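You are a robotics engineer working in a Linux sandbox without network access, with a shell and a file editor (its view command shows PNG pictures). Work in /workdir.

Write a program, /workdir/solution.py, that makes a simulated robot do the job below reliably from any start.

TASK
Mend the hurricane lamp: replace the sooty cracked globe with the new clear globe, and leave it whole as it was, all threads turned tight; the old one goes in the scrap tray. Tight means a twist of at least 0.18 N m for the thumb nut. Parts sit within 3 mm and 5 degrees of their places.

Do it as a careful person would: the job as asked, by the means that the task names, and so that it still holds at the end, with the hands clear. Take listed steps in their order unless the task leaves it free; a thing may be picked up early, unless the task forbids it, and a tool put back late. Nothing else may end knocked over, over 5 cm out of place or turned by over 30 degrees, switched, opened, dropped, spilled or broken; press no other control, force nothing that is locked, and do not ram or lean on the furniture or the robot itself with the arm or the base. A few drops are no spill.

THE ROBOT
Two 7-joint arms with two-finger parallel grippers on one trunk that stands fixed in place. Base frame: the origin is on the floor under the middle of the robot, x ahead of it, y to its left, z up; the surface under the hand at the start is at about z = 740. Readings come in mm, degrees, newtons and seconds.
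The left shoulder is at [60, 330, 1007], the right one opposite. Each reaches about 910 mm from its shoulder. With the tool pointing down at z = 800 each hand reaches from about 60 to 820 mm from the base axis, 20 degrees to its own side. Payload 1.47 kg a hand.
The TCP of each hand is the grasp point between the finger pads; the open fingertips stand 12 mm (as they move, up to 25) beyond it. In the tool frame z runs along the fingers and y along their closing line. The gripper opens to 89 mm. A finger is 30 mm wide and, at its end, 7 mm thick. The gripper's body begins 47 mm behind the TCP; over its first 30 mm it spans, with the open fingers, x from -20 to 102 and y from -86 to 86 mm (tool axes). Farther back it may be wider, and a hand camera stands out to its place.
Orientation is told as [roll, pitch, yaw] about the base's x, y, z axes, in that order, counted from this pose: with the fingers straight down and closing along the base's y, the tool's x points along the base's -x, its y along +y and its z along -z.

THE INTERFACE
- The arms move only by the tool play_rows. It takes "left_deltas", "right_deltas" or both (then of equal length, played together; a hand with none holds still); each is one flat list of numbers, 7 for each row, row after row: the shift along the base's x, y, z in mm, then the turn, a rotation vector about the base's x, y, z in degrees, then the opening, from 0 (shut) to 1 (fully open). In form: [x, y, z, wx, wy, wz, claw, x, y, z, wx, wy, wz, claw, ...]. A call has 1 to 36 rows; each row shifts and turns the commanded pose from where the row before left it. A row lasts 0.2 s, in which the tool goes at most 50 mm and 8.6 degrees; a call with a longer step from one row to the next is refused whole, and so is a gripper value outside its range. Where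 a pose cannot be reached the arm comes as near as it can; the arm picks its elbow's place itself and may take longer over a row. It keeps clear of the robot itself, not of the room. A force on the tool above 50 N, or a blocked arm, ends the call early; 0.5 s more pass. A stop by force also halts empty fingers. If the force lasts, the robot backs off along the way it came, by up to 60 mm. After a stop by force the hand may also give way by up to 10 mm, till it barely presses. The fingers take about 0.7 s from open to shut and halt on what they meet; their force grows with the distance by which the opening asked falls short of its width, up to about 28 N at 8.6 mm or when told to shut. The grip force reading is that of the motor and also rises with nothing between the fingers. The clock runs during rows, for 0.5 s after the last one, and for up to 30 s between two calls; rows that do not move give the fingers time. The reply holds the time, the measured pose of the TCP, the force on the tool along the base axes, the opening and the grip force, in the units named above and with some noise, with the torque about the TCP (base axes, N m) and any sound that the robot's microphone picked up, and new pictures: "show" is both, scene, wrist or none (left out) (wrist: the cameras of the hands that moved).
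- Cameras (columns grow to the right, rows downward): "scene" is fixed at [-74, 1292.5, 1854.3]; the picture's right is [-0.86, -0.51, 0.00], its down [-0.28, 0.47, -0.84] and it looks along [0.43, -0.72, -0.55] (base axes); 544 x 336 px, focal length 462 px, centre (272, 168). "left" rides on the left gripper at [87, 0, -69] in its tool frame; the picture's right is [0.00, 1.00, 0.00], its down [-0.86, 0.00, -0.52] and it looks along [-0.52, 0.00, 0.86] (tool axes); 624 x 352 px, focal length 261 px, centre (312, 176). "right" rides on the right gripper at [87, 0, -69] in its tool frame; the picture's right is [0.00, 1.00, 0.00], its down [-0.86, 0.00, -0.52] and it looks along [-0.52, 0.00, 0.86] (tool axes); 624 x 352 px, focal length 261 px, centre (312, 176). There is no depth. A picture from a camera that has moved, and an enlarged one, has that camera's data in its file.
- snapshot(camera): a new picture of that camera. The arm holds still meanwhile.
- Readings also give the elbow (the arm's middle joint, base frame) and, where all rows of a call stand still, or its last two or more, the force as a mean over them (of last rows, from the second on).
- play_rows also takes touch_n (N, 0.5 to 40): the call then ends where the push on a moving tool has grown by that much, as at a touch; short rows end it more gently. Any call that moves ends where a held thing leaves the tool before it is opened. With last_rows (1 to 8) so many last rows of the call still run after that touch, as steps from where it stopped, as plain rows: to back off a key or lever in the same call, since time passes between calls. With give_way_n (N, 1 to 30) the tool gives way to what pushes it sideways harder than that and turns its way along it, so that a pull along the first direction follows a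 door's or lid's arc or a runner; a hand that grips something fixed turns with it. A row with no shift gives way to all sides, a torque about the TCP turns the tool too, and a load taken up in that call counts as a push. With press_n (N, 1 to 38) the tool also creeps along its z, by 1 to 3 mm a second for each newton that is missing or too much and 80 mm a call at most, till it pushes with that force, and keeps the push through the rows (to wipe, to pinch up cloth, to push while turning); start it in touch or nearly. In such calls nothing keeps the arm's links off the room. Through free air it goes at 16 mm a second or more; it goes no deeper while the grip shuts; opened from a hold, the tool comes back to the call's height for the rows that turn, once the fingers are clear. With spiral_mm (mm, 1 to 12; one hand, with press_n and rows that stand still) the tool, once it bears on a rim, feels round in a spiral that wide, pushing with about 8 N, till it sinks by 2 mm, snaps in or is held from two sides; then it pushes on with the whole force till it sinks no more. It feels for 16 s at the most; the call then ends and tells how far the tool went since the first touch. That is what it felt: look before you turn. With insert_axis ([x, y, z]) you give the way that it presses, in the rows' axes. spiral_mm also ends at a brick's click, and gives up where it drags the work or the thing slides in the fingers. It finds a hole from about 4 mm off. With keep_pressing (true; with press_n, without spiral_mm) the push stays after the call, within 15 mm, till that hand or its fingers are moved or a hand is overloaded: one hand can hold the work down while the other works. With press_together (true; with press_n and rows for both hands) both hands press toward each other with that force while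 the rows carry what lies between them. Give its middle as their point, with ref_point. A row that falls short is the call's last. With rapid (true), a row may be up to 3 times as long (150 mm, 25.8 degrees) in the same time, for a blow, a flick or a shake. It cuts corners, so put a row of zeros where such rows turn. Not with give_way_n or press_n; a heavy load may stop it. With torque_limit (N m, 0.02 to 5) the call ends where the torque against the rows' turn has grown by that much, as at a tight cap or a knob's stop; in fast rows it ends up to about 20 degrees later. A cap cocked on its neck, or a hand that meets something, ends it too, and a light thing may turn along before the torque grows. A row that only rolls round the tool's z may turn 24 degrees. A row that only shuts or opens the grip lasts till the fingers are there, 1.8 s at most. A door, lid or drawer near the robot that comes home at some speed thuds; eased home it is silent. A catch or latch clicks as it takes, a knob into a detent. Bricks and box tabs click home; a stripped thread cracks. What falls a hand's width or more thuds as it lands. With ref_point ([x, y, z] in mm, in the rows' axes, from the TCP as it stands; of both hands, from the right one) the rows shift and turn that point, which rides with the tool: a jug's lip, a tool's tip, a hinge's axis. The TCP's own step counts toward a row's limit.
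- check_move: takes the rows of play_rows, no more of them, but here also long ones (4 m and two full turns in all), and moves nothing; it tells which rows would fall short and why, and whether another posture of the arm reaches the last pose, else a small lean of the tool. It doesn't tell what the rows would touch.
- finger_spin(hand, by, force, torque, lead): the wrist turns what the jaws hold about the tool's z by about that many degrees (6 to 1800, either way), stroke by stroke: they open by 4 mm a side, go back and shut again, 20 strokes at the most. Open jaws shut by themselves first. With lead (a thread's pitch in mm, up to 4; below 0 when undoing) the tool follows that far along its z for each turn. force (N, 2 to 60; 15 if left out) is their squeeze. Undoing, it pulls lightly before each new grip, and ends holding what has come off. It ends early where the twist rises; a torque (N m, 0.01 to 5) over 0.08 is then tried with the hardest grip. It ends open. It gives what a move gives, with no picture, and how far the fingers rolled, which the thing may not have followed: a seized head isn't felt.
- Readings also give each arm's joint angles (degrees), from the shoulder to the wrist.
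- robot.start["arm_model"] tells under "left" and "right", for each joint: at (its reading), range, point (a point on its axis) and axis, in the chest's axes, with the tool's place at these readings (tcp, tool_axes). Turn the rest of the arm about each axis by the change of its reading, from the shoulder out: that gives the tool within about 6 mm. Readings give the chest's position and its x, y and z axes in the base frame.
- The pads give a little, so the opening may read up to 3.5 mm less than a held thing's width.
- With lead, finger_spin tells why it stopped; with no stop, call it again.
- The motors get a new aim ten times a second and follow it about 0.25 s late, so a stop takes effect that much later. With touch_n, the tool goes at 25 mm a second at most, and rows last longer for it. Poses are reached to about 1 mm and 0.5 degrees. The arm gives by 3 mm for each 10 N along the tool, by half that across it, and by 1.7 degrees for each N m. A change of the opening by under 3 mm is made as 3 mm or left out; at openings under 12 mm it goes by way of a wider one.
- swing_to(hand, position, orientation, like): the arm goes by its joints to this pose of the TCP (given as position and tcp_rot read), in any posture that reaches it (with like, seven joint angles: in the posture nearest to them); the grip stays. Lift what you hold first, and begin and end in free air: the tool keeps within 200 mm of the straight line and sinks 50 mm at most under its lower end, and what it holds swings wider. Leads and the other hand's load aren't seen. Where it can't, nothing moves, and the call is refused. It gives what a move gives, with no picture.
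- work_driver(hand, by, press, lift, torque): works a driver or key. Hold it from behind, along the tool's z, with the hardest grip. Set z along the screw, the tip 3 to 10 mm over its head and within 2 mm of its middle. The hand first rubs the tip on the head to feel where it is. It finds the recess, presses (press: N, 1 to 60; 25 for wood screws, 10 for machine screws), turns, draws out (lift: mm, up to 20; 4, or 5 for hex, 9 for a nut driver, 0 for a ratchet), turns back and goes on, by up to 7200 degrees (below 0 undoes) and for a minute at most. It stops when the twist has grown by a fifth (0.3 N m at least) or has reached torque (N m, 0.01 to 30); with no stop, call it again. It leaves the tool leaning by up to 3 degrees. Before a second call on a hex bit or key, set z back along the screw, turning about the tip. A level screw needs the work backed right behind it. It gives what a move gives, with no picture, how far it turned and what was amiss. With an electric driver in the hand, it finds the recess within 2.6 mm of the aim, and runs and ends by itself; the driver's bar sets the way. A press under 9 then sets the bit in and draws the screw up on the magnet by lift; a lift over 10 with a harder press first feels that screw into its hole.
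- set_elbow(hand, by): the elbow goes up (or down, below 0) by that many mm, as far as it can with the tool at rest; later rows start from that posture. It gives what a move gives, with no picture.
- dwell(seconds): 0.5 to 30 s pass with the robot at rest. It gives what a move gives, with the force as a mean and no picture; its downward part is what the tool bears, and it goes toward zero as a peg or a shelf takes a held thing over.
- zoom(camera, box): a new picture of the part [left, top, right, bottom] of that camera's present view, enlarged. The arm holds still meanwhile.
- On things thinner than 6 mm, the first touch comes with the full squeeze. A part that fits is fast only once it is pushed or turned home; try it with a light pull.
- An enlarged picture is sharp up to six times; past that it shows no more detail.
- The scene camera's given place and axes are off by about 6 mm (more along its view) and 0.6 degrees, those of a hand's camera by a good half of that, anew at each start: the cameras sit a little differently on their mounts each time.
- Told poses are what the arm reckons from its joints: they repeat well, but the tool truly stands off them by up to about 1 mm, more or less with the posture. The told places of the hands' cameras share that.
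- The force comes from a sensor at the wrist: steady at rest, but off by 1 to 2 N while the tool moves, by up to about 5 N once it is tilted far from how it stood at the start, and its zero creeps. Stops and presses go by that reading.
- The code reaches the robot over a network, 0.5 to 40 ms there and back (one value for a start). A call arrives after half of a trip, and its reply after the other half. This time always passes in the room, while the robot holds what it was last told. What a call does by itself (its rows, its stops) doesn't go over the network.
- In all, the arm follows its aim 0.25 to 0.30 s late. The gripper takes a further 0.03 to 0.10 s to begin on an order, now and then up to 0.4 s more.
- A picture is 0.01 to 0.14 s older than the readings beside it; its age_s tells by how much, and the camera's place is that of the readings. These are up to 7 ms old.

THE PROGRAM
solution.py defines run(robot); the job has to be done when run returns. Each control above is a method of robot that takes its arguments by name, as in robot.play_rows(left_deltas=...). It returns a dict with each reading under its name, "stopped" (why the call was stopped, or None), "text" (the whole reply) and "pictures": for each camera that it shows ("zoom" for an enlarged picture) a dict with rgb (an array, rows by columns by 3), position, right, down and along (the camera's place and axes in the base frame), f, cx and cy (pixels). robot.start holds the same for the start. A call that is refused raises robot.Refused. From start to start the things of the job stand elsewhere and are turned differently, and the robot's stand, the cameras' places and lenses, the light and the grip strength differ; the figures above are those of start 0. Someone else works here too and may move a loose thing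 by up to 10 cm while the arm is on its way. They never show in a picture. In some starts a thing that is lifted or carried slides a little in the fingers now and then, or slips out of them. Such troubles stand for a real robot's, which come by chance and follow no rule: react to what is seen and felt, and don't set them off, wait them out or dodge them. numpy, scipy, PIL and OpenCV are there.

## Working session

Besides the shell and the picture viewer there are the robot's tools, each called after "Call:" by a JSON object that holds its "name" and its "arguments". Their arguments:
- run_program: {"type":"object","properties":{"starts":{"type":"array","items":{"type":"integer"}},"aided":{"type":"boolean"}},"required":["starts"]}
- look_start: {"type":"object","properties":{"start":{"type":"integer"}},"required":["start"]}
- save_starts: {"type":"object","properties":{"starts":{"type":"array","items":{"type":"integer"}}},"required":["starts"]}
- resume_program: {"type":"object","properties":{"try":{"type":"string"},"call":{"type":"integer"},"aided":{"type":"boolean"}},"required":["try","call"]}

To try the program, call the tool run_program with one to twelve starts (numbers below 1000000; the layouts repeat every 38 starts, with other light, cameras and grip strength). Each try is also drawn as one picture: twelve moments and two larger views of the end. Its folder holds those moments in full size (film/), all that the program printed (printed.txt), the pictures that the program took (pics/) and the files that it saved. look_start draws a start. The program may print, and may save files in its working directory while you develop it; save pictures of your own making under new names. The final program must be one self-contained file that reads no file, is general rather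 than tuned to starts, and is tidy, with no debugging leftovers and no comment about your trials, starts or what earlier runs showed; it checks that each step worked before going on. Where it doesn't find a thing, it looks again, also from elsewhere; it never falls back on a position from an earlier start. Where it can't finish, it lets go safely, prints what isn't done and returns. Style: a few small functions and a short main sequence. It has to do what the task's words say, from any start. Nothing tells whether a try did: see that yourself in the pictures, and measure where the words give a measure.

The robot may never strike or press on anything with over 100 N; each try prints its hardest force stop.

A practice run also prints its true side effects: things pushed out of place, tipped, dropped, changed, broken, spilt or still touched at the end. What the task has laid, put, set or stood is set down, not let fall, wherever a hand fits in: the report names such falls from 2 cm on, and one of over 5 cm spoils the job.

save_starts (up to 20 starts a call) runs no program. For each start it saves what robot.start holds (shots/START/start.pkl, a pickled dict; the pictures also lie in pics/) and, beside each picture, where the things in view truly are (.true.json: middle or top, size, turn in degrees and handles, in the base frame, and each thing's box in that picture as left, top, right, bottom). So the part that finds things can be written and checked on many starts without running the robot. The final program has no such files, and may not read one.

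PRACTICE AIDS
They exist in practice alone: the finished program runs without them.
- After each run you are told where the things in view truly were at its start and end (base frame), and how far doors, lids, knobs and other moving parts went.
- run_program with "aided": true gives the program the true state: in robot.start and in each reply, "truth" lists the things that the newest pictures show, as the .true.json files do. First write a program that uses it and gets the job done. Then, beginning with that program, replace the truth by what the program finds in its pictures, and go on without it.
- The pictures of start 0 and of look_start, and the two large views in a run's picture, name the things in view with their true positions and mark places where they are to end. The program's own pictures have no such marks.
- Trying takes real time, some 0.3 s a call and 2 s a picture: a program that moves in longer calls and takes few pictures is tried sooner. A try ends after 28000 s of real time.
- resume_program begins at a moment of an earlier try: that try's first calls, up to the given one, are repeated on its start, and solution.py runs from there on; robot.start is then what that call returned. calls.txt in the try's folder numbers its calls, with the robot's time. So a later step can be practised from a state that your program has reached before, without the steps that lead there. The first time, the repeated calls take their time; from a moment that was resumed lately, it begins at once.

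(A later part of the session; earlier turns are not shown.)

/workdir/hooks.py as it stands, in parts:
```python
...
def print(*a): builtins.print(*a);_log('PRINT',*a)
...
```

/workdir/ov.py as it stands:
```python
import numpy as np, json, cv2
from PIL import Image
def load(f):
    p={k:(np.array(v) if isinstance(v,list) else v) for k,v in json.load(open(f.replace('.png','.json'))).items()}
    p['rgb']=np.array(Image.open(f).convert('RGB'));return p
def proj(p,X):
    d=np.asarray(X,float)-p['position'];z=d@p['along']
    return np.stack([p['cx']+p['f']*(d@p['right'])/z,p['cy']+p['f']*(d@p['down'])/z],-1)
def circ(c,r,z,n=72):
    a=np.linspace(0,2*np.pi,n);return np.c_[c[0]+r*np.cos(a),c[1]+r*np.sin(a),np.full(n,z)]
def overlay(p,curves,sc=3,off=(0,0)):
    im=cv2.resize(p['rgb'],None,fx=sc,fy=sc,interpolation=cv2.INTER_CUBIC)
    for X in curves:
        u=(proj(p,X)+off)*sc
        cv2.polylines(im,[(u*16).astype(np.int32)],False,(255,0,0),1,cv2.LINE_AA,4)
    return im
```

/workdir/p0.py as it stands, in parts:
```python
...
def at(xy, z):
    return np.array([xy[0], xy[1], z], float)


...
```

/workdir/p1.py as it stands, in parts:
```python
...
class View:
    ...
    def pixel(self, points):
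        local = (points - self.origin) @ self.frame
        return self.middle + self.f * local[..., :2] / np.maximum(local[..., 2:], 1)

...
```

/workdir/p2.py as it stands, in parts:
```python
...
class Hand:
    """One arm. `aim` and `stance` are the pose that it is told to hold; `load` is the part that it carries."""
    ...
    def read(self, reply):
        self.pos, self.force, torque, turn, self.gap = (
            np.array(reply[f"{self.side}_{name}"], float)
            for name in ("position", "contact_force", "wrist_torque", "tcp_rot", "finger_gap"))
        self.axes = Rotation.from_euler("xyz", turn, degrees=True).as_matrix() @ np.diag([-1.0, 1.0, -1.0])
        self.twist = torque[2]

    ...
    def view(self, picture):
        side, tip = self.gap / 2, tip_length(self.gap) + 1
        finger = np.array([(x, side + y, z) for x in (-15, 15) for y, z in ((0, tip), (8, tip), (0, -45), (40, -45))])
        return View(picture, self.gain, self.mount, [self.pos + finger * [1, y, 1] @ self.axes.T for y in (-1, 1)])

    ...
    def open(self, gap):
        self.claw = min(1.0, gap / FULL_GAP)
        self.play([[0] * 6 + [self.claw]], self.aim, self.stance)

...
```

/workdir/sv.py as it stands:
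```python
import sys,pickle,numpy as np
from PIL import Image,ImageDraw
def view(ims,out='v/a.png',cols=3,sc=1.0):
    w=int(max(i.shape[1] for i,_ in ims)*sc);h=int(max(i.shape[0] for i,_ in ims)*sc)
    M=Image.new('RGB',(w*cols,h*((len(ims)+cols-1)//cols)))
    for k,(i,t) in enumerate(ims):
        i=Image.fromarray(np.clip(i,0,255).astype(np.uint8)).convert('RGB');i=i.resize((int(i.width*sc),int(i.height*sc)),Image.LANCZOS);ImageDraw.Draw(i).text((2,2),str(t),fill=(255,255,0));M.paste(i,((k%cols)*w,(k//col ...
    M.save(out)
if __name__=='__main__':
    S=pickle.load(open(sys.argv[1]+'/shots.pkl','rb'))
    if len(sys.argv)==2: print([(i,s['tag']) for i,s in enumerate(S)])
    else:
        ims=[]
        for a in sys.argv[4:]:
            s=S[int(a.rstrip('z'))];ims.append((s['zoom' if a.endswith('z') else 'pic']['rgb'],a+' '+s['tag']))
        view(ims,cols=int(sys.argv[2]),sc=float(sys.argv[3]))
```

```bash
cd /workdir && cut -c1-210 runs/016_start38/log.txt | grep -v " roll \| settle \| grasp " | tail -n +151 | sed 's/ sooty.*//; s/ clear\[[^ ]*//' | grep -v "find POSTS\|zoom\|find NUT\|^.\{8,12\}PIC.*call.*snapshot$" | head -120; echo; grep -A12 "free_spot L crown" runs/016_start41/log.txt | cut -c1-200;  grep -B12 -m1 "fell short" runs/016_start47/log.txt | cut -c1-250
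```

```text
 397.4   PIC 33 call 269 snapshot tank[483,163,831,-53] crown[482,164,963,-53]T1 nut[340,110,747,121] nut[340,231,747,100]
 405.2   lower L [483.32, 163.9, 947.1] -> 0.499 pos [483.8, 163.8, 947.6] F [0.6, 0.8, 0.5] tw -0.01 gap 43.5 J [26, -2, -5, 122, 0, 60, -32]
 407.5   > measure_lamp 
 411.4    PIC 35 call 280 snapshot tank[483,163,831,-53] crown[483,164,934,-53] nut[340,110,747,121] nut[340,231,747,100]
 411.4    stud_tip [523.34, 108.67, 740.0] -> [524.5, 109.23, 922.0]
 411.4    stud_tip [443.41, 218.7, 740.0] -> [442.91, 218.74, 922.0]
 411.4    place_lamp [483.71, 163.99, 922.0] -53.3 -> None
 411.4  > start_nut thumb nut
 411.4   > pinpoint L thumb nut [-69.46, 0.0, 0.0]
 418.5    PIC 37 call 285 snapshot tank[483,163,831,-53] crown[483,164,934,-53] nut[340,110,747,121] nut[340,231,747,100]
 418.5    fit_circle gold [340.82, 230.76, 754.0] 12.6 -> ([341.31, 230.9, 754.0],12.8)
 418.5   > pick L thumb nut [-69.46, 0.0, 0.0] 12
 422.1    creep L [341.31, 230.9, 767.0] -> None pos [341.3, 230.5, 766.8] F [0.5, 0.9, 0.4] tw 0 gap 44.2 J [37, -6, -19, 164, -5, 22, -47]
 434.7   PIC 39 call 295 snapshot tank[483,163,831,-53] crown[483,164,934,-53] nut[340,110,747,121] nut[523,109,952,-66]
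 434.7   stud_tip [524.33, 109.46, 740.0] -> [524.71, 109.1, 922.0]
 434.7   fit_circle light [524.71, 109.1, 922.0] 2 -> ([524.86, 108.91, 922.0],2.05)
 434.7   ! fit_circle gold [523.53, 109.28, 959.1] 12.6 an outline is not clear in the picture
 434.7  PRINT start nut: an outline is not clear in the picture
 434.7  > stand_clear 
 436.2   > put_aside L
 436.2    > set_down L [340.0, 230.0, 740.0] [-69.65, 0.0, 0.0]
 449.6     lower L [339.71, 229.67, 766.8] -> -0.199 pos [340.1, 230.0, 766.6] F [0.7, 0.6, -0.1] tw -0.01 gap 25.3 J [37, -6, -19, 164, -5, 22, -47]
 453.7  > survey 
 459.2   PIC 41 call 308 snapshot tank[483,163,831,-53] crown[483,164,934,-53] nut[340,110,747,121] nut[340,230,747,100]
 461.4   PIC 42 call 311 snapshot tank[483,163,831,-53] crown[483,164,934,-53] nut[340,110,747,121] nut[340,230,747,100]
 464.9   PIC 43 call 314 snapshot tank[483,163,831,-53] crown[483,164,934,-53] nut[340,110,747,121] nut[340,230,747,100]
 467.1   PIC 44 call 317 snapshot tank[483,163,831,-53] crown[483,164,934,-53] nut[340,110,747,121] nut[340,230,747,100]
 467.1   find TANK (_,_,_,_) [560.0, 170.0, 740.0] 520 -> ([482.0, 161.0, 740.0],0,0.713)
 467.1   place_lamp [483.5, 164.0, 740.0] 126.0 -> None
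 467.1  > take_stock 
 467.1   > search scrap tray
 467.1   > search old globe
 467.1   > search thumb nut
 467.1   > search thumb nut
 467.1  > start_nut thumb nut
 467.1   > pinpoint L thumb nut [-69.47, 0.0, 0.0]
 482.6    PIC 45 call 322 snapshot tank[483,163,831,-53] crown[483,164,934,-53] nut[340,110,747,121] nut[340,230,747,100]
 482.6    fit_circle gold [340.0, 231.0, 754.0] 12.6 -> ([340.63, 230.5, 754.0],12.9)
 482.6   > pick L thumb nut [-69.47, 0.0, 0.0] 12
 486.2    creep L [340.63, 230.5, 767.0] -> None pos [341.2, 230.2, 766.6] F [0.9, 0.4, 0.4] tw 0 gap 44.2 J [26, -5, -6, 164, -2, 22, -49]
 498.8   PIC 47 call 332 snapshot tank[483,163,831,-53] crown[483,164,934,-53] nut[340,110,747,121] nut[523,109,953,-67]T1
 498.8   stud_tip [523.47, 108.99, 740.0] -> [524.5, 109.26, 922.0]
 498.8   fit_circle light [524.5, 109.26, 922.0] 2 -> ([524.67, 109.05, 922.0],2.04)
 498.8   fit_circle gold [523.67, 109.61, 959.9] 12.6 -> ([523.84, 109.7, 959.9],12.3)
 506.0   lower L [524.44, 109.1, 944.0] 2 -> 0 pos [524.2, 108.7, 944.0] F [1.1, 0.5, 0.2] tw 0.01 gap 25.0 J [8, 10, 19, 109, -4, 61, 152]
 506.9   > run_down L thumb nut 2
 522.6  > start_nut thumb nut
 522.6   > pinpoint L thumb nut [-38.06, 0.0, 0.0]
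 531.2    PIC 49 call 353 snapshot tank[483,163,831,-53] crown[483,163,934,-53] nut[340,110,747,121] nut[524,108,923,53]
 531.2    fit_circle gold [341.0, 109.0, 754.0] 12.6 -> ([341.31, 109.44, 754.0],12.9)
 531.2   > pick L thumb nut [-38.06, 0.0, 0.0] 12
 534.8    creep L [341.31, 109.44, 767.0] -> None pos [340.6, 108.6, 767.1] F [0.7, 0.6, 0.5] tw -0.01 gap 44.5 J [-67, -14, 110, 151, 29, 27, -21]
 545.2   PIC 51 call 362 snapshot tank[483,163,831,-53] crown[483,163,934,-53] nut[444,218,952,-68]T1 nut[524,108,923,53]
 545.2   stud_tip [443.53, 219.01, 740.0] -> [443.51, 216.56, 922.0]
 545.2   fit_circle light [443.51, 216.56, 922.0] 2 -> ([443.6, 216.43, 922.0],2.06)
 545.2   fit_circle gold [442.41, 217.88, 958.5] 12.6 -> ([444.29, 218.47, 958.5],12.8)
 551.3   lower L [442.62, 216.52, 944.0] 2 -> -0.2 pos [442.4, 217.3, 943.8] F [0.3, 0.7, 0.3] tw 0 gap 23.7 J [-70, -51, 70, 130, 48, 80, 111]
 552.2   > run_down L thumb nut 2
 570.0  > tighten_nut thumb nut
 570.0   > steady_lamp 
 594.3    creep R [470.14, 90.32, 808.35] -> None pos [470.7, 90.1, 808.4] F [-0.8, 0.8, -0.3] tw -0.18 gap 0.0 J [146, -88, -107, 133, 8, -24, -12]
 599.0    lower R [470.14, 90.32, 788.35] 6 -> -0.945 pos [471.2, 90.5, 787.4] F [-0.7, -0.1, 0.6] tw -0.18 gap 0.0 J [146, -91, -109, 132, 6, -23, -14]
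 600.1   > pinpoint L thumb nut [-25.49, 0.0, 0.0]
 607.9    PIC 53 call 395 snapshot tank[484,161,831,-53] crown[484,161,934,-53] nut[443,215,923,52] nut[525,107,923,53]
 607.9    fit_circle gold [524.47, 106.99, 929.33] 12.6 -> ([525.52, 107.0, 929.33],12.9)
 613.8   creep L [525.1, 107.5, 942.33] -> None pos [524.5, 107.1, 942.0] F [0.6, 0.6, 0.0] tw 0 gap 44.2 J [-87, -58, 85, 105, 57, 86, 112]
 615.0   > run_down L thumb nut 9
 730.6  > tighten_nut thumb nut
 730.6   > pinpoint L thumb nut [-16.14, 0.0, 0.0]
 734.9    PIC 55 call 481 snapshot tank[497,168,831,-63] crown[497,168,934,-63] nut[466,229,923,42] nut[527,107,918,-101]
 734.9  PRINT tighten nut: the thumb nut is not where it was
 734.9  > stand_clear 
 738.2  PRINT tighten nut: the right hand fell short
 738.2  > stand_clear 
 754.5  > survey 
 757.2   PIC 56 call 494 snapshot tank[497,168,831,-63] crown[497,168,934,-63] nut[466,229,923,42] nut[527,107,918,-101]
 759.4   PIC 57 call 497 snapshot tank[497,168,831,-63] crown[497,168,934,-63] nut[466,229,923,42] nut[527,107,918,-101]
 763.0   PIC 58 call 500 snapshot tank[497,168,831,-63] crown[497,168,934,-63] nut[466,229,923,42] nut[527,107,918,-101]
 765.2   PIC 59 call 503 snapshot tank[497,168,831,-63] crown[497,168,934,-63] nut[466,229,923,42] nut[527,107,918,-101]
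 765.2   find TANK (_,_,_,_) [560.0, 170.0, 740.0] 520 -> ([500.0, 167.0, 740.0],0,0.633)
 765.2   place_lamp [497.0, 168.5, 740.0] 117.0 -> None
 765.2  > take_stock 
 765.2   > search scrap tray
 765.2   > search old globe
 765.2  > tighten_nut thumb nut
 765.2   > steady_lamp 
 789.2    creep R [470.11, 98.83, 808.35] -> None pos [469.8, 98.6, 809.4] F [-0.8, 0.4, -0.2] tw -0.16 gap 0.0 J [168, -69, -127, 133, -16, -51, 37]
 794.2    lower R [470.11, 98.83, 788.35] 6 -> -1.95 pos [469.9, 98.4, 786.4] F [-1.2, 0.2, 0.4] tw -0.21 gap 0.0 J [167, -75, -127, 132, -17, -52, 32]
 795.3   > pinpoint L thumb nut [-13.95, 0.0, 0.0]
 802.9    PIC 60 call 517 snapshot tank[497,168,831,-63] crown[497,168,934,-63] nut[466,229,923,42] nut[527,107,918,-101]
 802.9    fit_circle gold [466.13, 229.09, 929.33] 12.6 -> ([466.99, 229.34, 929.33],12.9)
 809.6   creep L [466.49, 229.42, 942.33] -> None pos [466.3, 228.9, 941.9] F [0.9, 0.4, 0.2] tw 0 gap 43.5 J [-76, -51, 73, 126, 49, 79, 112]
 810.5   > run_down L thumb nut 9
 913.2  > finish 
 914.3  PRINT finish: the right hand fell short
 914.3  > stand_clear 
 930.8  > survey 
 933.6   PIC 62 call 599 snapshot tank[500,173,831,-66] crown[501,172,934,-66] nut[472,235,918,-103] nut[528,111,918,-103]
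 935.9   PIC 63 call 602 snapshot tank[500,173,831,-66] crown[501,172,934,-66] nut[472,235,918,-103] nut[528,111,918,-103]
 939.6   PIC 64 call 605 snapshot tank[500,173,831,-66] crown[501,172,934,-66] nut[472,235,918,-103] nut[528,111,918,-103]
 941.9   PIC 65 call 608 snapshot tank[500,173,831,-66] crown[501,172,934,-66] nut[472,235,918,-103] nut[528,111,918,-103]
 941.9   find TANK (_,_,_,_) [560.0, 170.0, 740.0] 520 -> ([503.0, 173.0, 740.0],0,0.617)
 941.9   place_lamp [500.0, 173.0, 740.0] 114.0 -> None
 941.9  > take_stock 
 941.9   > search scrap tray
 941.9   > search old globe
 941.9  > finish 
 941.9   > measure_lamp 
 948.0    PIC 66 call 611 snapshot tank[500,173,831,-66] crown[501,172,934,-66] nut[472,235,918,-103] nut[528,111,918,-103]
 948.0    fit_circle gold [529.27, 110.62, 925.0] 12.6 -> ([529.3, 111.44, 925.0],12.9)
 948.0    fit_circle gold [471.73, 235.38, 925.0] 12.6 -> ([472.75, 235.81, 925.0],13.0)
 948.0    place_lamp [501.02, 173.63, 925.0] -65.5 -> None
 952.0  PRINT The lamp is mended.

 289.9    free_spot L crown -> [330.0, 440.0, 740.0]
 289.9    > set_down L [330.0, 440.0, 740.0] [22.17, 0.0, 0.0]
 301.8     lower L [330.01, 440.13, 788.9] -> 6.2 pos [329.8, 440.9, 795.1] F [-0.4, -0.5, 0.4] tw -0.01 gap 42.9 J [14, -17, -41, 164, -22, 31, 15]
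 301.8  PRINT remove crown: the crown does not come to rest where it should
 301.8  > stand_clear 
 303.2   > put_aside L
 303.2    > set_down L [330.0, 440.0, 740.0] [22.17, 0.0, 0.0]
 308.4     lower L [330.01, 440.13, 788.9] -> 6 pos [329.4, 441.1, 794.9] F [-0.2, -0.5, 0.5] tw -0.01 gap 42.9 J [14, -17, -41, 164, -22, 31, 15]
 308.4  PRINT remove crown: the crown does not come to rest where it should
 308.4  > stand_clear 
 309.8   > put_aside L
 309.8    > set_down L [330.0, 440.0, 740.0] [22.17, 0.0, 0.0]
 315.0     lower L [330.01, 440.13, 788.9] -> 5.9 pos [329.7, 441.1, 794.8] F [-0.8, -0.4, 0.4] tw -0.02 gap 42.9 J [13, -17, -40, 164, -21, 31, 15]
 321.0    stud_tip [734.5, 348.37, 740.0] -> [736.14, 351.62, 922.0]
 321.0    stud_tip [598.55, 344.81, 740.0] -> [599.83, 344.57, 922.0]
 321.0    place_lamp [667.99, 348.1, 922.0] 2.96 -> None
 321.0   plan_carry (L) new globe [667.99, 348.1, 796.0] -> (L,[-23.88, 0.0, 0.0],[1.7, 0.0, 0.0])
 321.0   > pinpoint L new globe [-23.88, 0.0, 0.0]
 325.9    PIC 23 call 217 snapshot tank[669,349,831,-177] clear[465,152,795,36] crown[372,341,776,-178] nut[509,409,747,50] nut[511,280,747,13] sooty[721,179,799,169] tray[726,186,752,88]
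 325.9    find NEW_GLOBE [463.75, 151.25, 740.0] 12 -> ([463.75, 151.25, 740.0],0,0.797)
 325.9    PIC 24 call 218 zoom 
 325.9    fit_circle light [463.75, 151.25, 850.0] 25.7 -> ([464.05, 151.39, 850.0],25.9)
 325.9   > pick L new globe [-23.88, 0.0, 0.0] 12
 329.6    creep L [464.05, 151.39, 856.0] -> None pos [464.3, 151.5, 855.6] F [-0.1, -1.1, 0.0] tw 0.01 gap 72.5 J [11, 4, 13, 132, -1, 44, 1]
 331.2    grasp L new globe -> None pos [464.3, 151.7, 855.8] F [0.3, -0.9, 0.0] tw 0 gap 54.0 J [11, 4, 13, 132, -2, 44, 1]
 338.4  PRINT fit new globe: the left hand fell short
```

View /workdir/runs/016_start41/film.png

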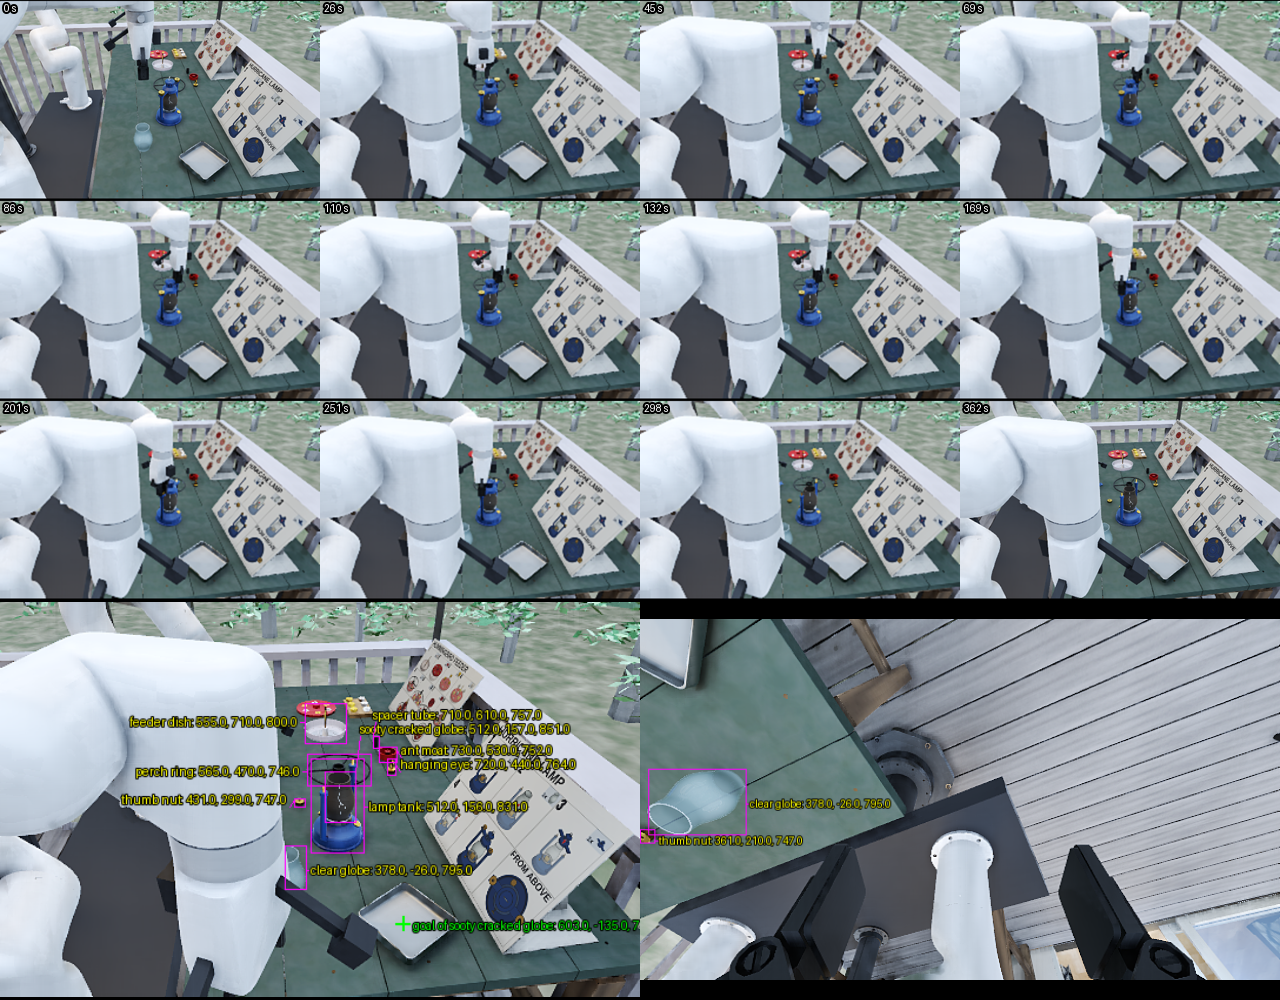

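```bash
cd /workdir && cat > off.py <<'E'
import pickle,glob,sys,time
exec(open('p0.py').read()+open('p1.py').read()+open('p2.py').read()+open('p3.py').read())
from sv import view
def load(run):
    S=pickle.load(open(f'runs/{run}/shots.pkl','rb'))
    for s in S:
        if s['pic']['rgb'].ndim<3: s['pic']['rgb']=cv2.imdecode(s['pic']['rgb'],1)
        s['T']={}
        for t in s['truth'] or []: s['T'].setdefault(t['name'],[]).append((np.array(t.get('centre',t.get('top')),float),t['yaw']))
    return S
def V(s):
    h=Hand.__new__(Hand);h.gap,h.pos,h.axes,h.gain,h.mount=s['gap'],s['pos'],s['axes'],s.get('gain',np.ones(3)),s.get('mount',np.zeros(6))
    return h.view(s['pic'])
if __name__=='__main__':
    ims=[]
    for a in sys.argv[3:]:
        if 'start' in a: S=load(a);r=a
        else: ims.append((S[int(a)]['pic']['rgb'],r[4:]+' '+a+' '+S[int(a)]['tag']))
    view(ims,cols=int(sys.argv[1]),sc=float(sys.argv[2]))
E
python - <<'E'
import pickle,numpy as np
d=pickle.load(open('/workdir/shots/0/start.pkl','rb'))
for h in ['left','right']: print(d['arm_model'][h]['range'])
E
cat > t.py <<'E'
from off import *
from ov import circ
S=load('016_start38');ims=[]
for i in (21,37,49,32,34,40):
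    s=S[i];v=V(s);im=s['pic']['rgb']
    if i in(21,37,49):
        c=np.array([483.5,164,740]);u=v.pixel(at(c,770));k=4;x0,y0=int(u[0])-78,int(u[1])-50
        im=cv2.warpAffine(im,np.array([[k,0,-k*x0],[0,k,-k*y0]],float),(624,400),flags=cv2.INTER_CUBIC)
        for r,z in[(64,740),(60,767),(52,778),(35,805)]:
            cv2.polylines(im,[((v.pixel(circ(c,r,z))-[x0,y0])*k).astype(np.int32)],False,(255,0,0),1)
    ims.append((im,i))
from PIL import Image
fs=sorted(glob.glob('runs/016_start38/film/*'));print(fs)
for f in fs[7:10]: ims.append((np.array(Image.open(f).convert('RGB')),f))
view(ims)
E
python t.py
```

```text
[[-175.0, 175.0], [-116.0, 118.0], [-175.0, 175.0], [-3.0, 181.0], [-175.0, 175.0], [-95.0, 178.0], [-175.0, 175.0]]
[[-175.0, 175.0], [-116.0, 118.0], [-175.0, 175.0], [-3.0, 181.0], [-175.0, 175.0], [-95.0, 178.0], [-175.0, 175.0]]
['runs/016_start38/film/00_0s.png', 'runs/016_start38/film/01_34s.png', 'runs/016_start38/film/02_70s.png', 'runs/016_start38/film/03_106s.png', 'runs/016_start38/film/04_154s.png', 'runs/016_start38/film/05_217s.png', 'runs/016_start38/film/06_332s.png', 'runs/016_start38/film/07_467s.png', 'runs/016_start38/film/08_619s.png', 'runs/016_start38/film/09_728s.png', 'runs/016_start38/film/10_853s.png', 'runs/016_start38/film/11_952s.png']
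```

View /workdir/v/a.png

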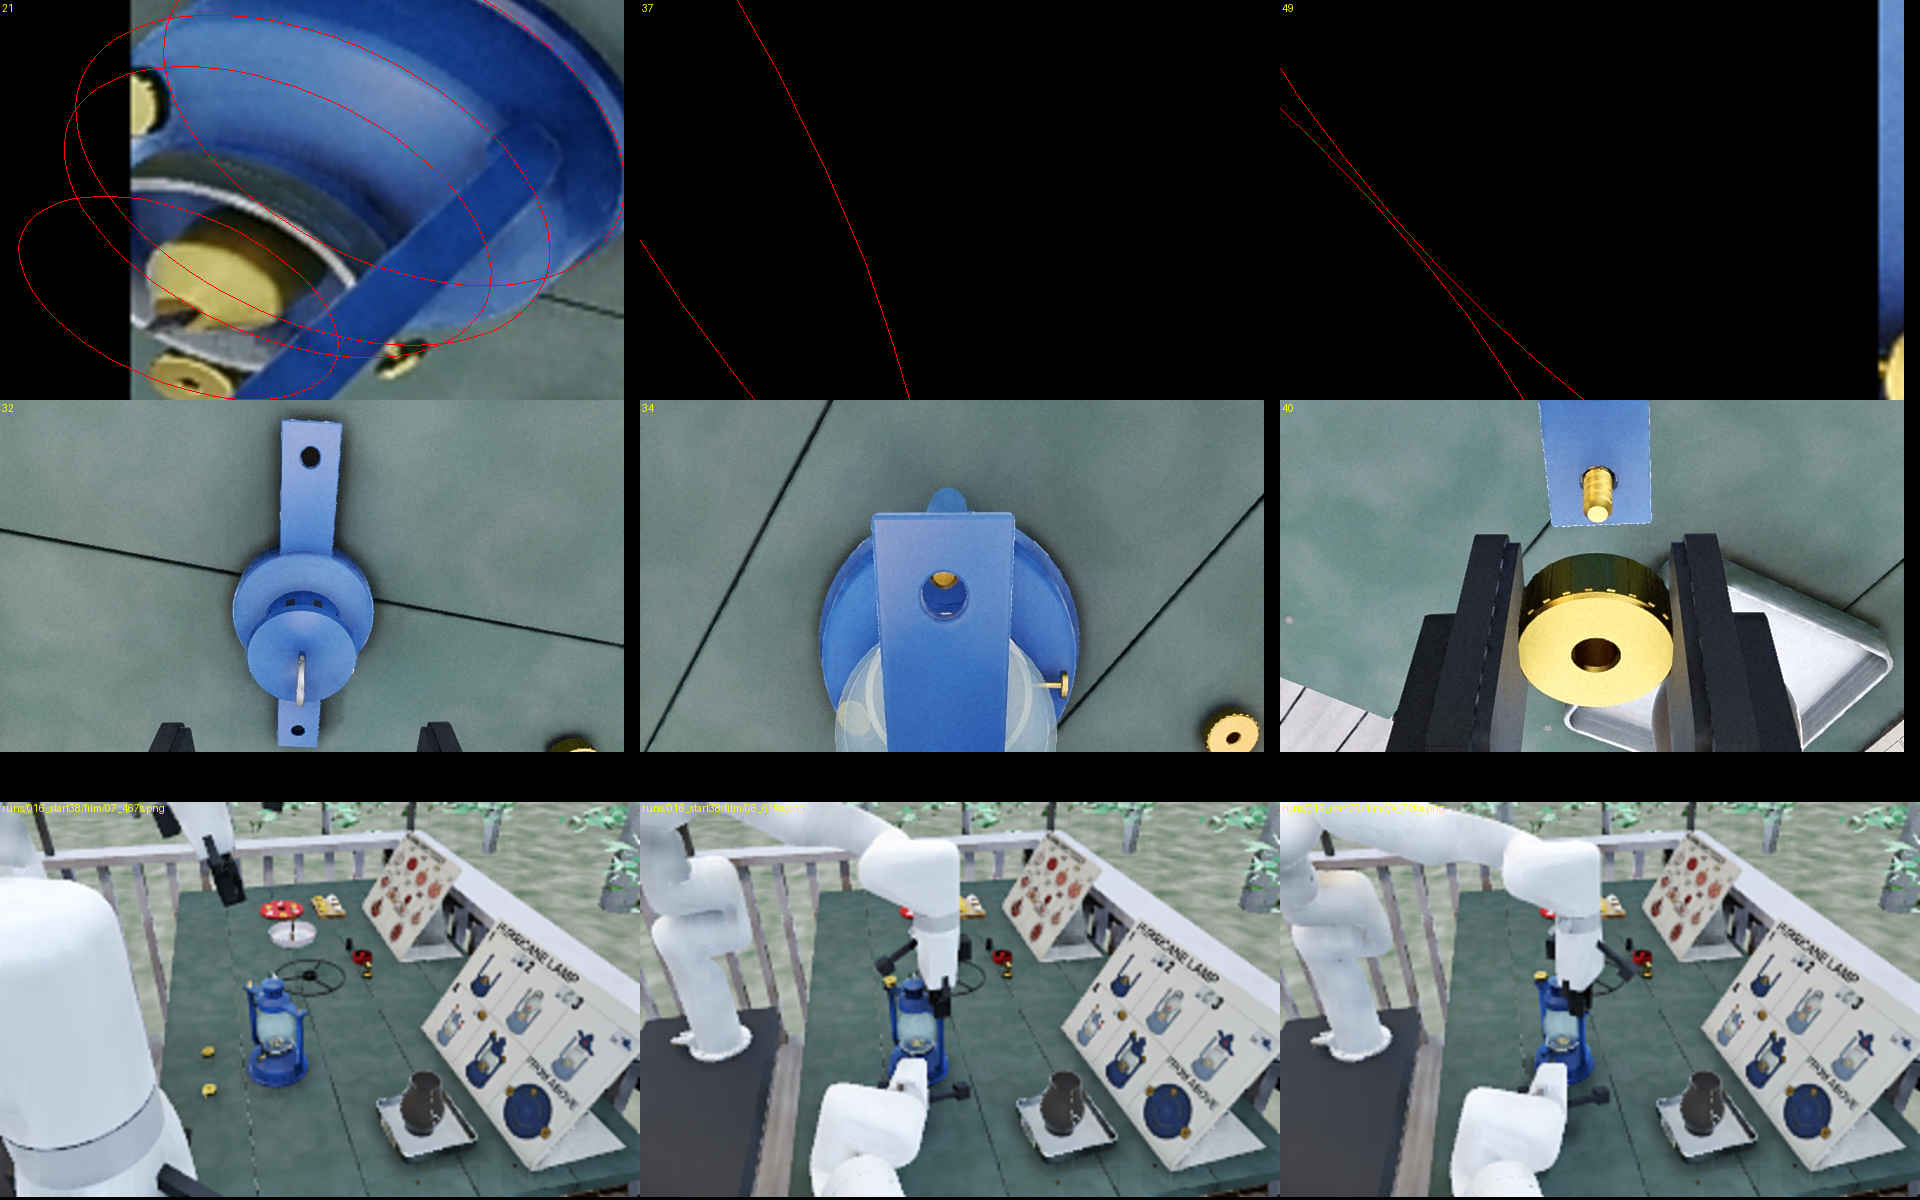

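```bash
cd /workdir && cat p0.py p1.py
```

```text
"""Mend the hurricane lamp: nuts and crown off, old globe into the tray, new globe in, crown and nuts back on.

Lengths are in mm and angles in degrees, in the base frame unless a name says otherwise.
"""
from itertools import product

import cv2
import numpy as np
from scipy import ndimage
from scipy.optimize import least_squares
from scipy.spatial.transform import Rotation

UP = np.array([0.0, 0.0, 1.0])
SHOULDER = {"left": np.array([60.0, 330.0, 1007.0]), "right": np.array([60.0, -330.0, 1007.0])}
FULL_GAP = 88.8

TABLE = 740.0
TABLE_COLOUR = np.array([100.0, 128.0, 126.0])
TRAY_FLOOR = TABLE + 4
GLOBE_SEAT = TABLE + 56
CROWN_SEAT = TABLE + 158
NUT_SEAT = TABLE + 171
STUD_TIP = TABLE + 182
POST_RADIUS = 68.0
GLOBE_HEIGHT = 110.0
NUT_HEIGHT = 14.0
LOOSE_NUT = NUT_SEAT + 6
TIGHT = 0.18


class Setback(Exception):
    """A step did not work as meant."""


def wrap(angle, period=360.0):
    return (angle + period / 2) % period - period / 2


def unit(angle):
    return np.array([np.cos(np.radians(angle)), np.sin(np.radians(angle)), 0.0])


def bearing(v):
    return np.degrees(np.arctan2(v[1], v[0]))


def at(xy, z):
    return np.array([xy[0], xy[1], z], float)


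def apart(a, b):
    """Distance as seen from above."""
    return np.linalg.norm(np.asarray(a)[..., :2] - np.asarray(b)[..., :2], axis=-1)


def ramp(value, low, high):
    return np.clip((value - low) / (high - low), 0, 1).astype(np.float32)


# ---------------------------------------------------------------- seeing

def white_balance(picture, otherwise):
    """Gains that give the table its usual green, if the picture shows enough of it."""
    rgb = picture["rgb"].reshape(-1, 3).astype(float)
    green = (rgb[:, 1] > 1.08 * rgb[:, 0]) & (rgb[:, 1] > 0.92 * rgb[:, 2]) & (rgb[:, 1] > 50)
    return TABLE_COLOUR / np.median(rgb[green], axis=0) if green.mean() > 0.2 else otherwise


class View:
    """A picture, split into layers of colour, with its camera. `screens` are clouds of points that block the sight."""

    def __init__(self, picture, gain, mount, screens=()):
        self.told = picture["position"], np.column_stack([picture["right"], picture["down"], picture["along"]])
        self.f, self.middle = picture["f"], np.array([picture["cx"], picture["cy"]]) - 0.5
        self.remount(mount)
        raw = picture["rgb"].astype(np.float32)
        r, g, b = np.moveaxis(raw * gain.astype(np.float32), 2, 0)
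        light = (r + g + b) / 3
        brass = ramp(raw[..., :2].min(2) - raw[..., 2], 5, 45)
        blue = ramp(b - g, 18, 42)
        green = ramp((g - r) / (g + 10), 0.08, 0.13) * (1 - blue)
        seen = np.ones_like(light)
        for points in screens:
            cv2.fillConvexPoly(seen, cv2.convexHull(self.pixel(points).astype(np.int32)), 0)
        self.layers = {
            "seen": seen, "light": light, "brass": brass, "blue": blue,
            "gold": brass * ramp(r, 90, 170),
            "bare": green * ramp(light, 165, 150) * ramp(light, 65, 85),
            "white": ramp(light, 150, 175),
            "glass": green * ramp(light, 135, 150),
            "soot": (1 - green) * (1 - blue) * (1 - brass) * ramp(light, 135, 115),
        }

    def remount(self, mount):
        """Correct the told place of the camera by a shift and a turn along its own axes."""
        position, frame = self.told
        self.origin = position + frame @ mount[:3]
        self.frame = frame @ Rotation.from_rotvec(mount[3:], degrees=True).as_matrix()

    def pixel(self, points):
        local = (points - self.origin) @ self.frame
        return self.middle + self.f * local[..., :2] / np.maximum(local[..., 2:], 1)

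    def on_level(self, pixel, z):
        ray = self.frame @ [*(pixel - self.middle) / self.f, 1]
        return self.origin + ray * (z - self.origin[2]) / ray[2]

    def sample(self, layer, points):
        return cv2.remap(self.layers[layer], self.pixel(points).astype(np.float32), None, cv2.INTER_LINEAR)


def grid(centre, half, cell):
    steps = np.arange(-round(half / cell), round(half / cell) + 1) * cell
    return np.stack(np.meshgrid(steps, steps, [0], indexing="ij"), -1)[:, :, 0] + centre


def plan(views, layer, points):
    """What the views together show of a layer at these points; "ridge" stands for thin bright lines."""
    if layer == "ridge":
        cell = points[1, 0, 0] - points[0, 0, 0]
        maps = [view.sample("light", points) for view in views]
        maps = [ramp(ndimage.gaussian_filter(m, 0.8 / cell) - ndimage.gaussian_filter(m, 3.5 / cell), 0, 4) for m in maps]
    else:
        maps = [view.sample(layer, points) for view in views]
    seen = [view.sample("seen", points) for view in views]
    return (sum(m * s for m, s in zip(maps, seen)) + 0.003) / (sum(seen) + 0.01)


def ring(inner, outer):
    return lambda u, v: (inner <= np.hypot(u, v)) & (np.hypot(u, v) < outer)


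def square(inner, outer):
    return lambda u, v: (inner <= np.maximum(abs(u), abs(v))) & (np.maximum(abs(u), abs(v)) < outer)


def bars(along, across):
    """Four rectangles, mirrored about both axes."""
    return lambda u, v: (along[0] <= abs(u)) & (abs(u) < along[1]) & (across[0] <= abs(v)) & (abs(v) < across[1])


class Shape:
    """How a thing looks from above. Each part is (layer, height over its foot, outline, whether the layer is there)."""

    def __init__(self, size, cell, parts, yaws=(0,)):
        self.size, self.cell, self.parts, self.yaws = size, cell, parts, yaws

    def scores(self, views, centre, half):
        """The places round `centre`, how well the thing fits at each (0 to 1), and turned how."""
        points, local = grid(centre, half + self.size, self.cell), grid(0, self.size, self.cell)
        maps = [plan(views, layer, points + height * UP) for layer, height, _, _ in self.parts]
        scores = np.ones((len(self.yaws), *points.shape[:2]), np.float32)
        for score, yaw in zip(scores, self.yaws):
            for layer_map, (_, _, outline, there) in zip(maps, self.parts):
                mask = outline(local @ unit(yaw), local @ unit(yaw + 90))
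                share = cv2.filter2D(layer_map, -1, mask / mask.sum())
                score *= share if there else 1 - share
        return points, scores.max(0) * (apart(points, centre) <= half), np.take(self.yaws, scores.argmax(0))

    def find(self, views, centre, half):
        points, score, yaw = self.scores(views, centre, half)
        best = np.unravel_index(score.argmax(), score.shape)
        return points[best], float(yaw[best]), float(score[best])


TANK = Shape(90, 3, [("blue", 32, ring(44, 57), True), ("bare", 15, ring(72, 88), True)])
POSTS = Shape(74, 1.5, [("brass", 179, bars((66, 70), (0, 2)), True)], np.arange(0, 180, 1.5))
NUTS = Shape(82, 1.5, [("gold", 185, lambda u, v: ring(5, 12)(abs(u) - POST_RADIUS, v), True)], np.arange(0, 180, 1.5))
NUT = Shape(20, 1, [("gold", 14, ring(5, 11), True), ("gold", 14, ring(15, 19), False)])
CROWN = Shape(86, 2, [("blue", 13, bars((36, 80), (0, 10)), True), ("blue", 13, bars((45, 82), (13, 20)), False),
                      ("blue", 13, bars((82, 86), (0, 10)), False), ("blue", 47, ring(0, 21), True)], np.arange(0, 180, 3))
TRAY = Shape(124, 3, [("white", 4, square(0, 58), True), ("bare", 20, square(76, 88), True)], np.arange(0, 90, 5))
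RIM = Shape(32, 1.25, [("ridge", 110, ring(24.5, 27), True), ("ridge", 110, ring(29, 32), False)])
NEW_GLOBE = Shape(32, 1.25, RIM.parts + [("glass", 45, ring(0, 32), True)])
OLD_GLOBE = Shape(32, 1.25, RIM.parts[:1] + [("soot", 45, ring(0, 32), True), ("soot", 110, ring(0, 23), True)])
GALLERY = Shape(58, 1.25, [("ridge", 65, ring(31, 34), True), ("blue", 32, ring(46, 57), True)])


def fit_circle(view, layer, centre, radius, edge=1):
    """Centre and radius of a level circle: a bright line (edge 0), or where the layer ends (1) or begins (-1)."""
    ways = np.array([unit(angle) for angle in range(0, 360, 4)])
    model = np.column_stack([ways[:, :2], np.ones(len(ways))])
    radii = radius + np.arange(-2 - min(2.5, radius / 3), 2 + min(2.5, radius / 3), 0.1)
    for _ in range(2):
        points = centre + ways[:, None] * radii[:, None]
        profile = view.sample(layer, points)
        slope = edge * ndimage.gaussian_filter1d(profile, 3, order=1) if edge else ndimage.gaussian_filter1d(profile, 9, order=2)
        strength = -slope[:, 20:-20] * view.sample("seen", points)[:, 20:-20]
        found, peak = radii[20:-20][strength.argmax(1)], strength.max(1)
        clear = peak > 0.25 * np.percentile(peak, 75)
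        fit = least_squares(lambda p: clear * (model @ p - found), [0, 0, radius], loss="cauchy", f_scale=0.2).x
        centre = centre + at(fit, 0)
    if np.mean(clear & (abs(model @ fit - found) < 0.6)) < 0.5:
        raise Setback("an outline is not clear in the picture")
    return centre, fit[2]


def stud_tip(view, guess):
    """The top of the stud nearest to the guess: the end of its brass streak that points away from the camera."""
    points = grid(at(guess, STUD_TIP), 30, 0.2)
    labels, count = ndimage.label(view.sample("brass", points) > 0.5)
    away = bearing(guess - view.origin)
    tips = []
    for label in range(1, count + 1):
        streak = points[labels == label]
        along, across = streak @ unit(away), streak @ unit(away + 90)
        head = across[along > along.max() - 5]
        if 4.5 < np.ptp(head) < 7.5 and len(head) > 300:
            tips.append(at((along.max() - 2.1) * unit(away) + head.mean() * unit(away + 90), STUD_TIP))
    tip = min(tips, key=lambda t: apart(t, guess), default=None)
    if tip is None or apart(tip, guess) > 8:
        raise Setback("a stud is not in sight")
    return tip
```

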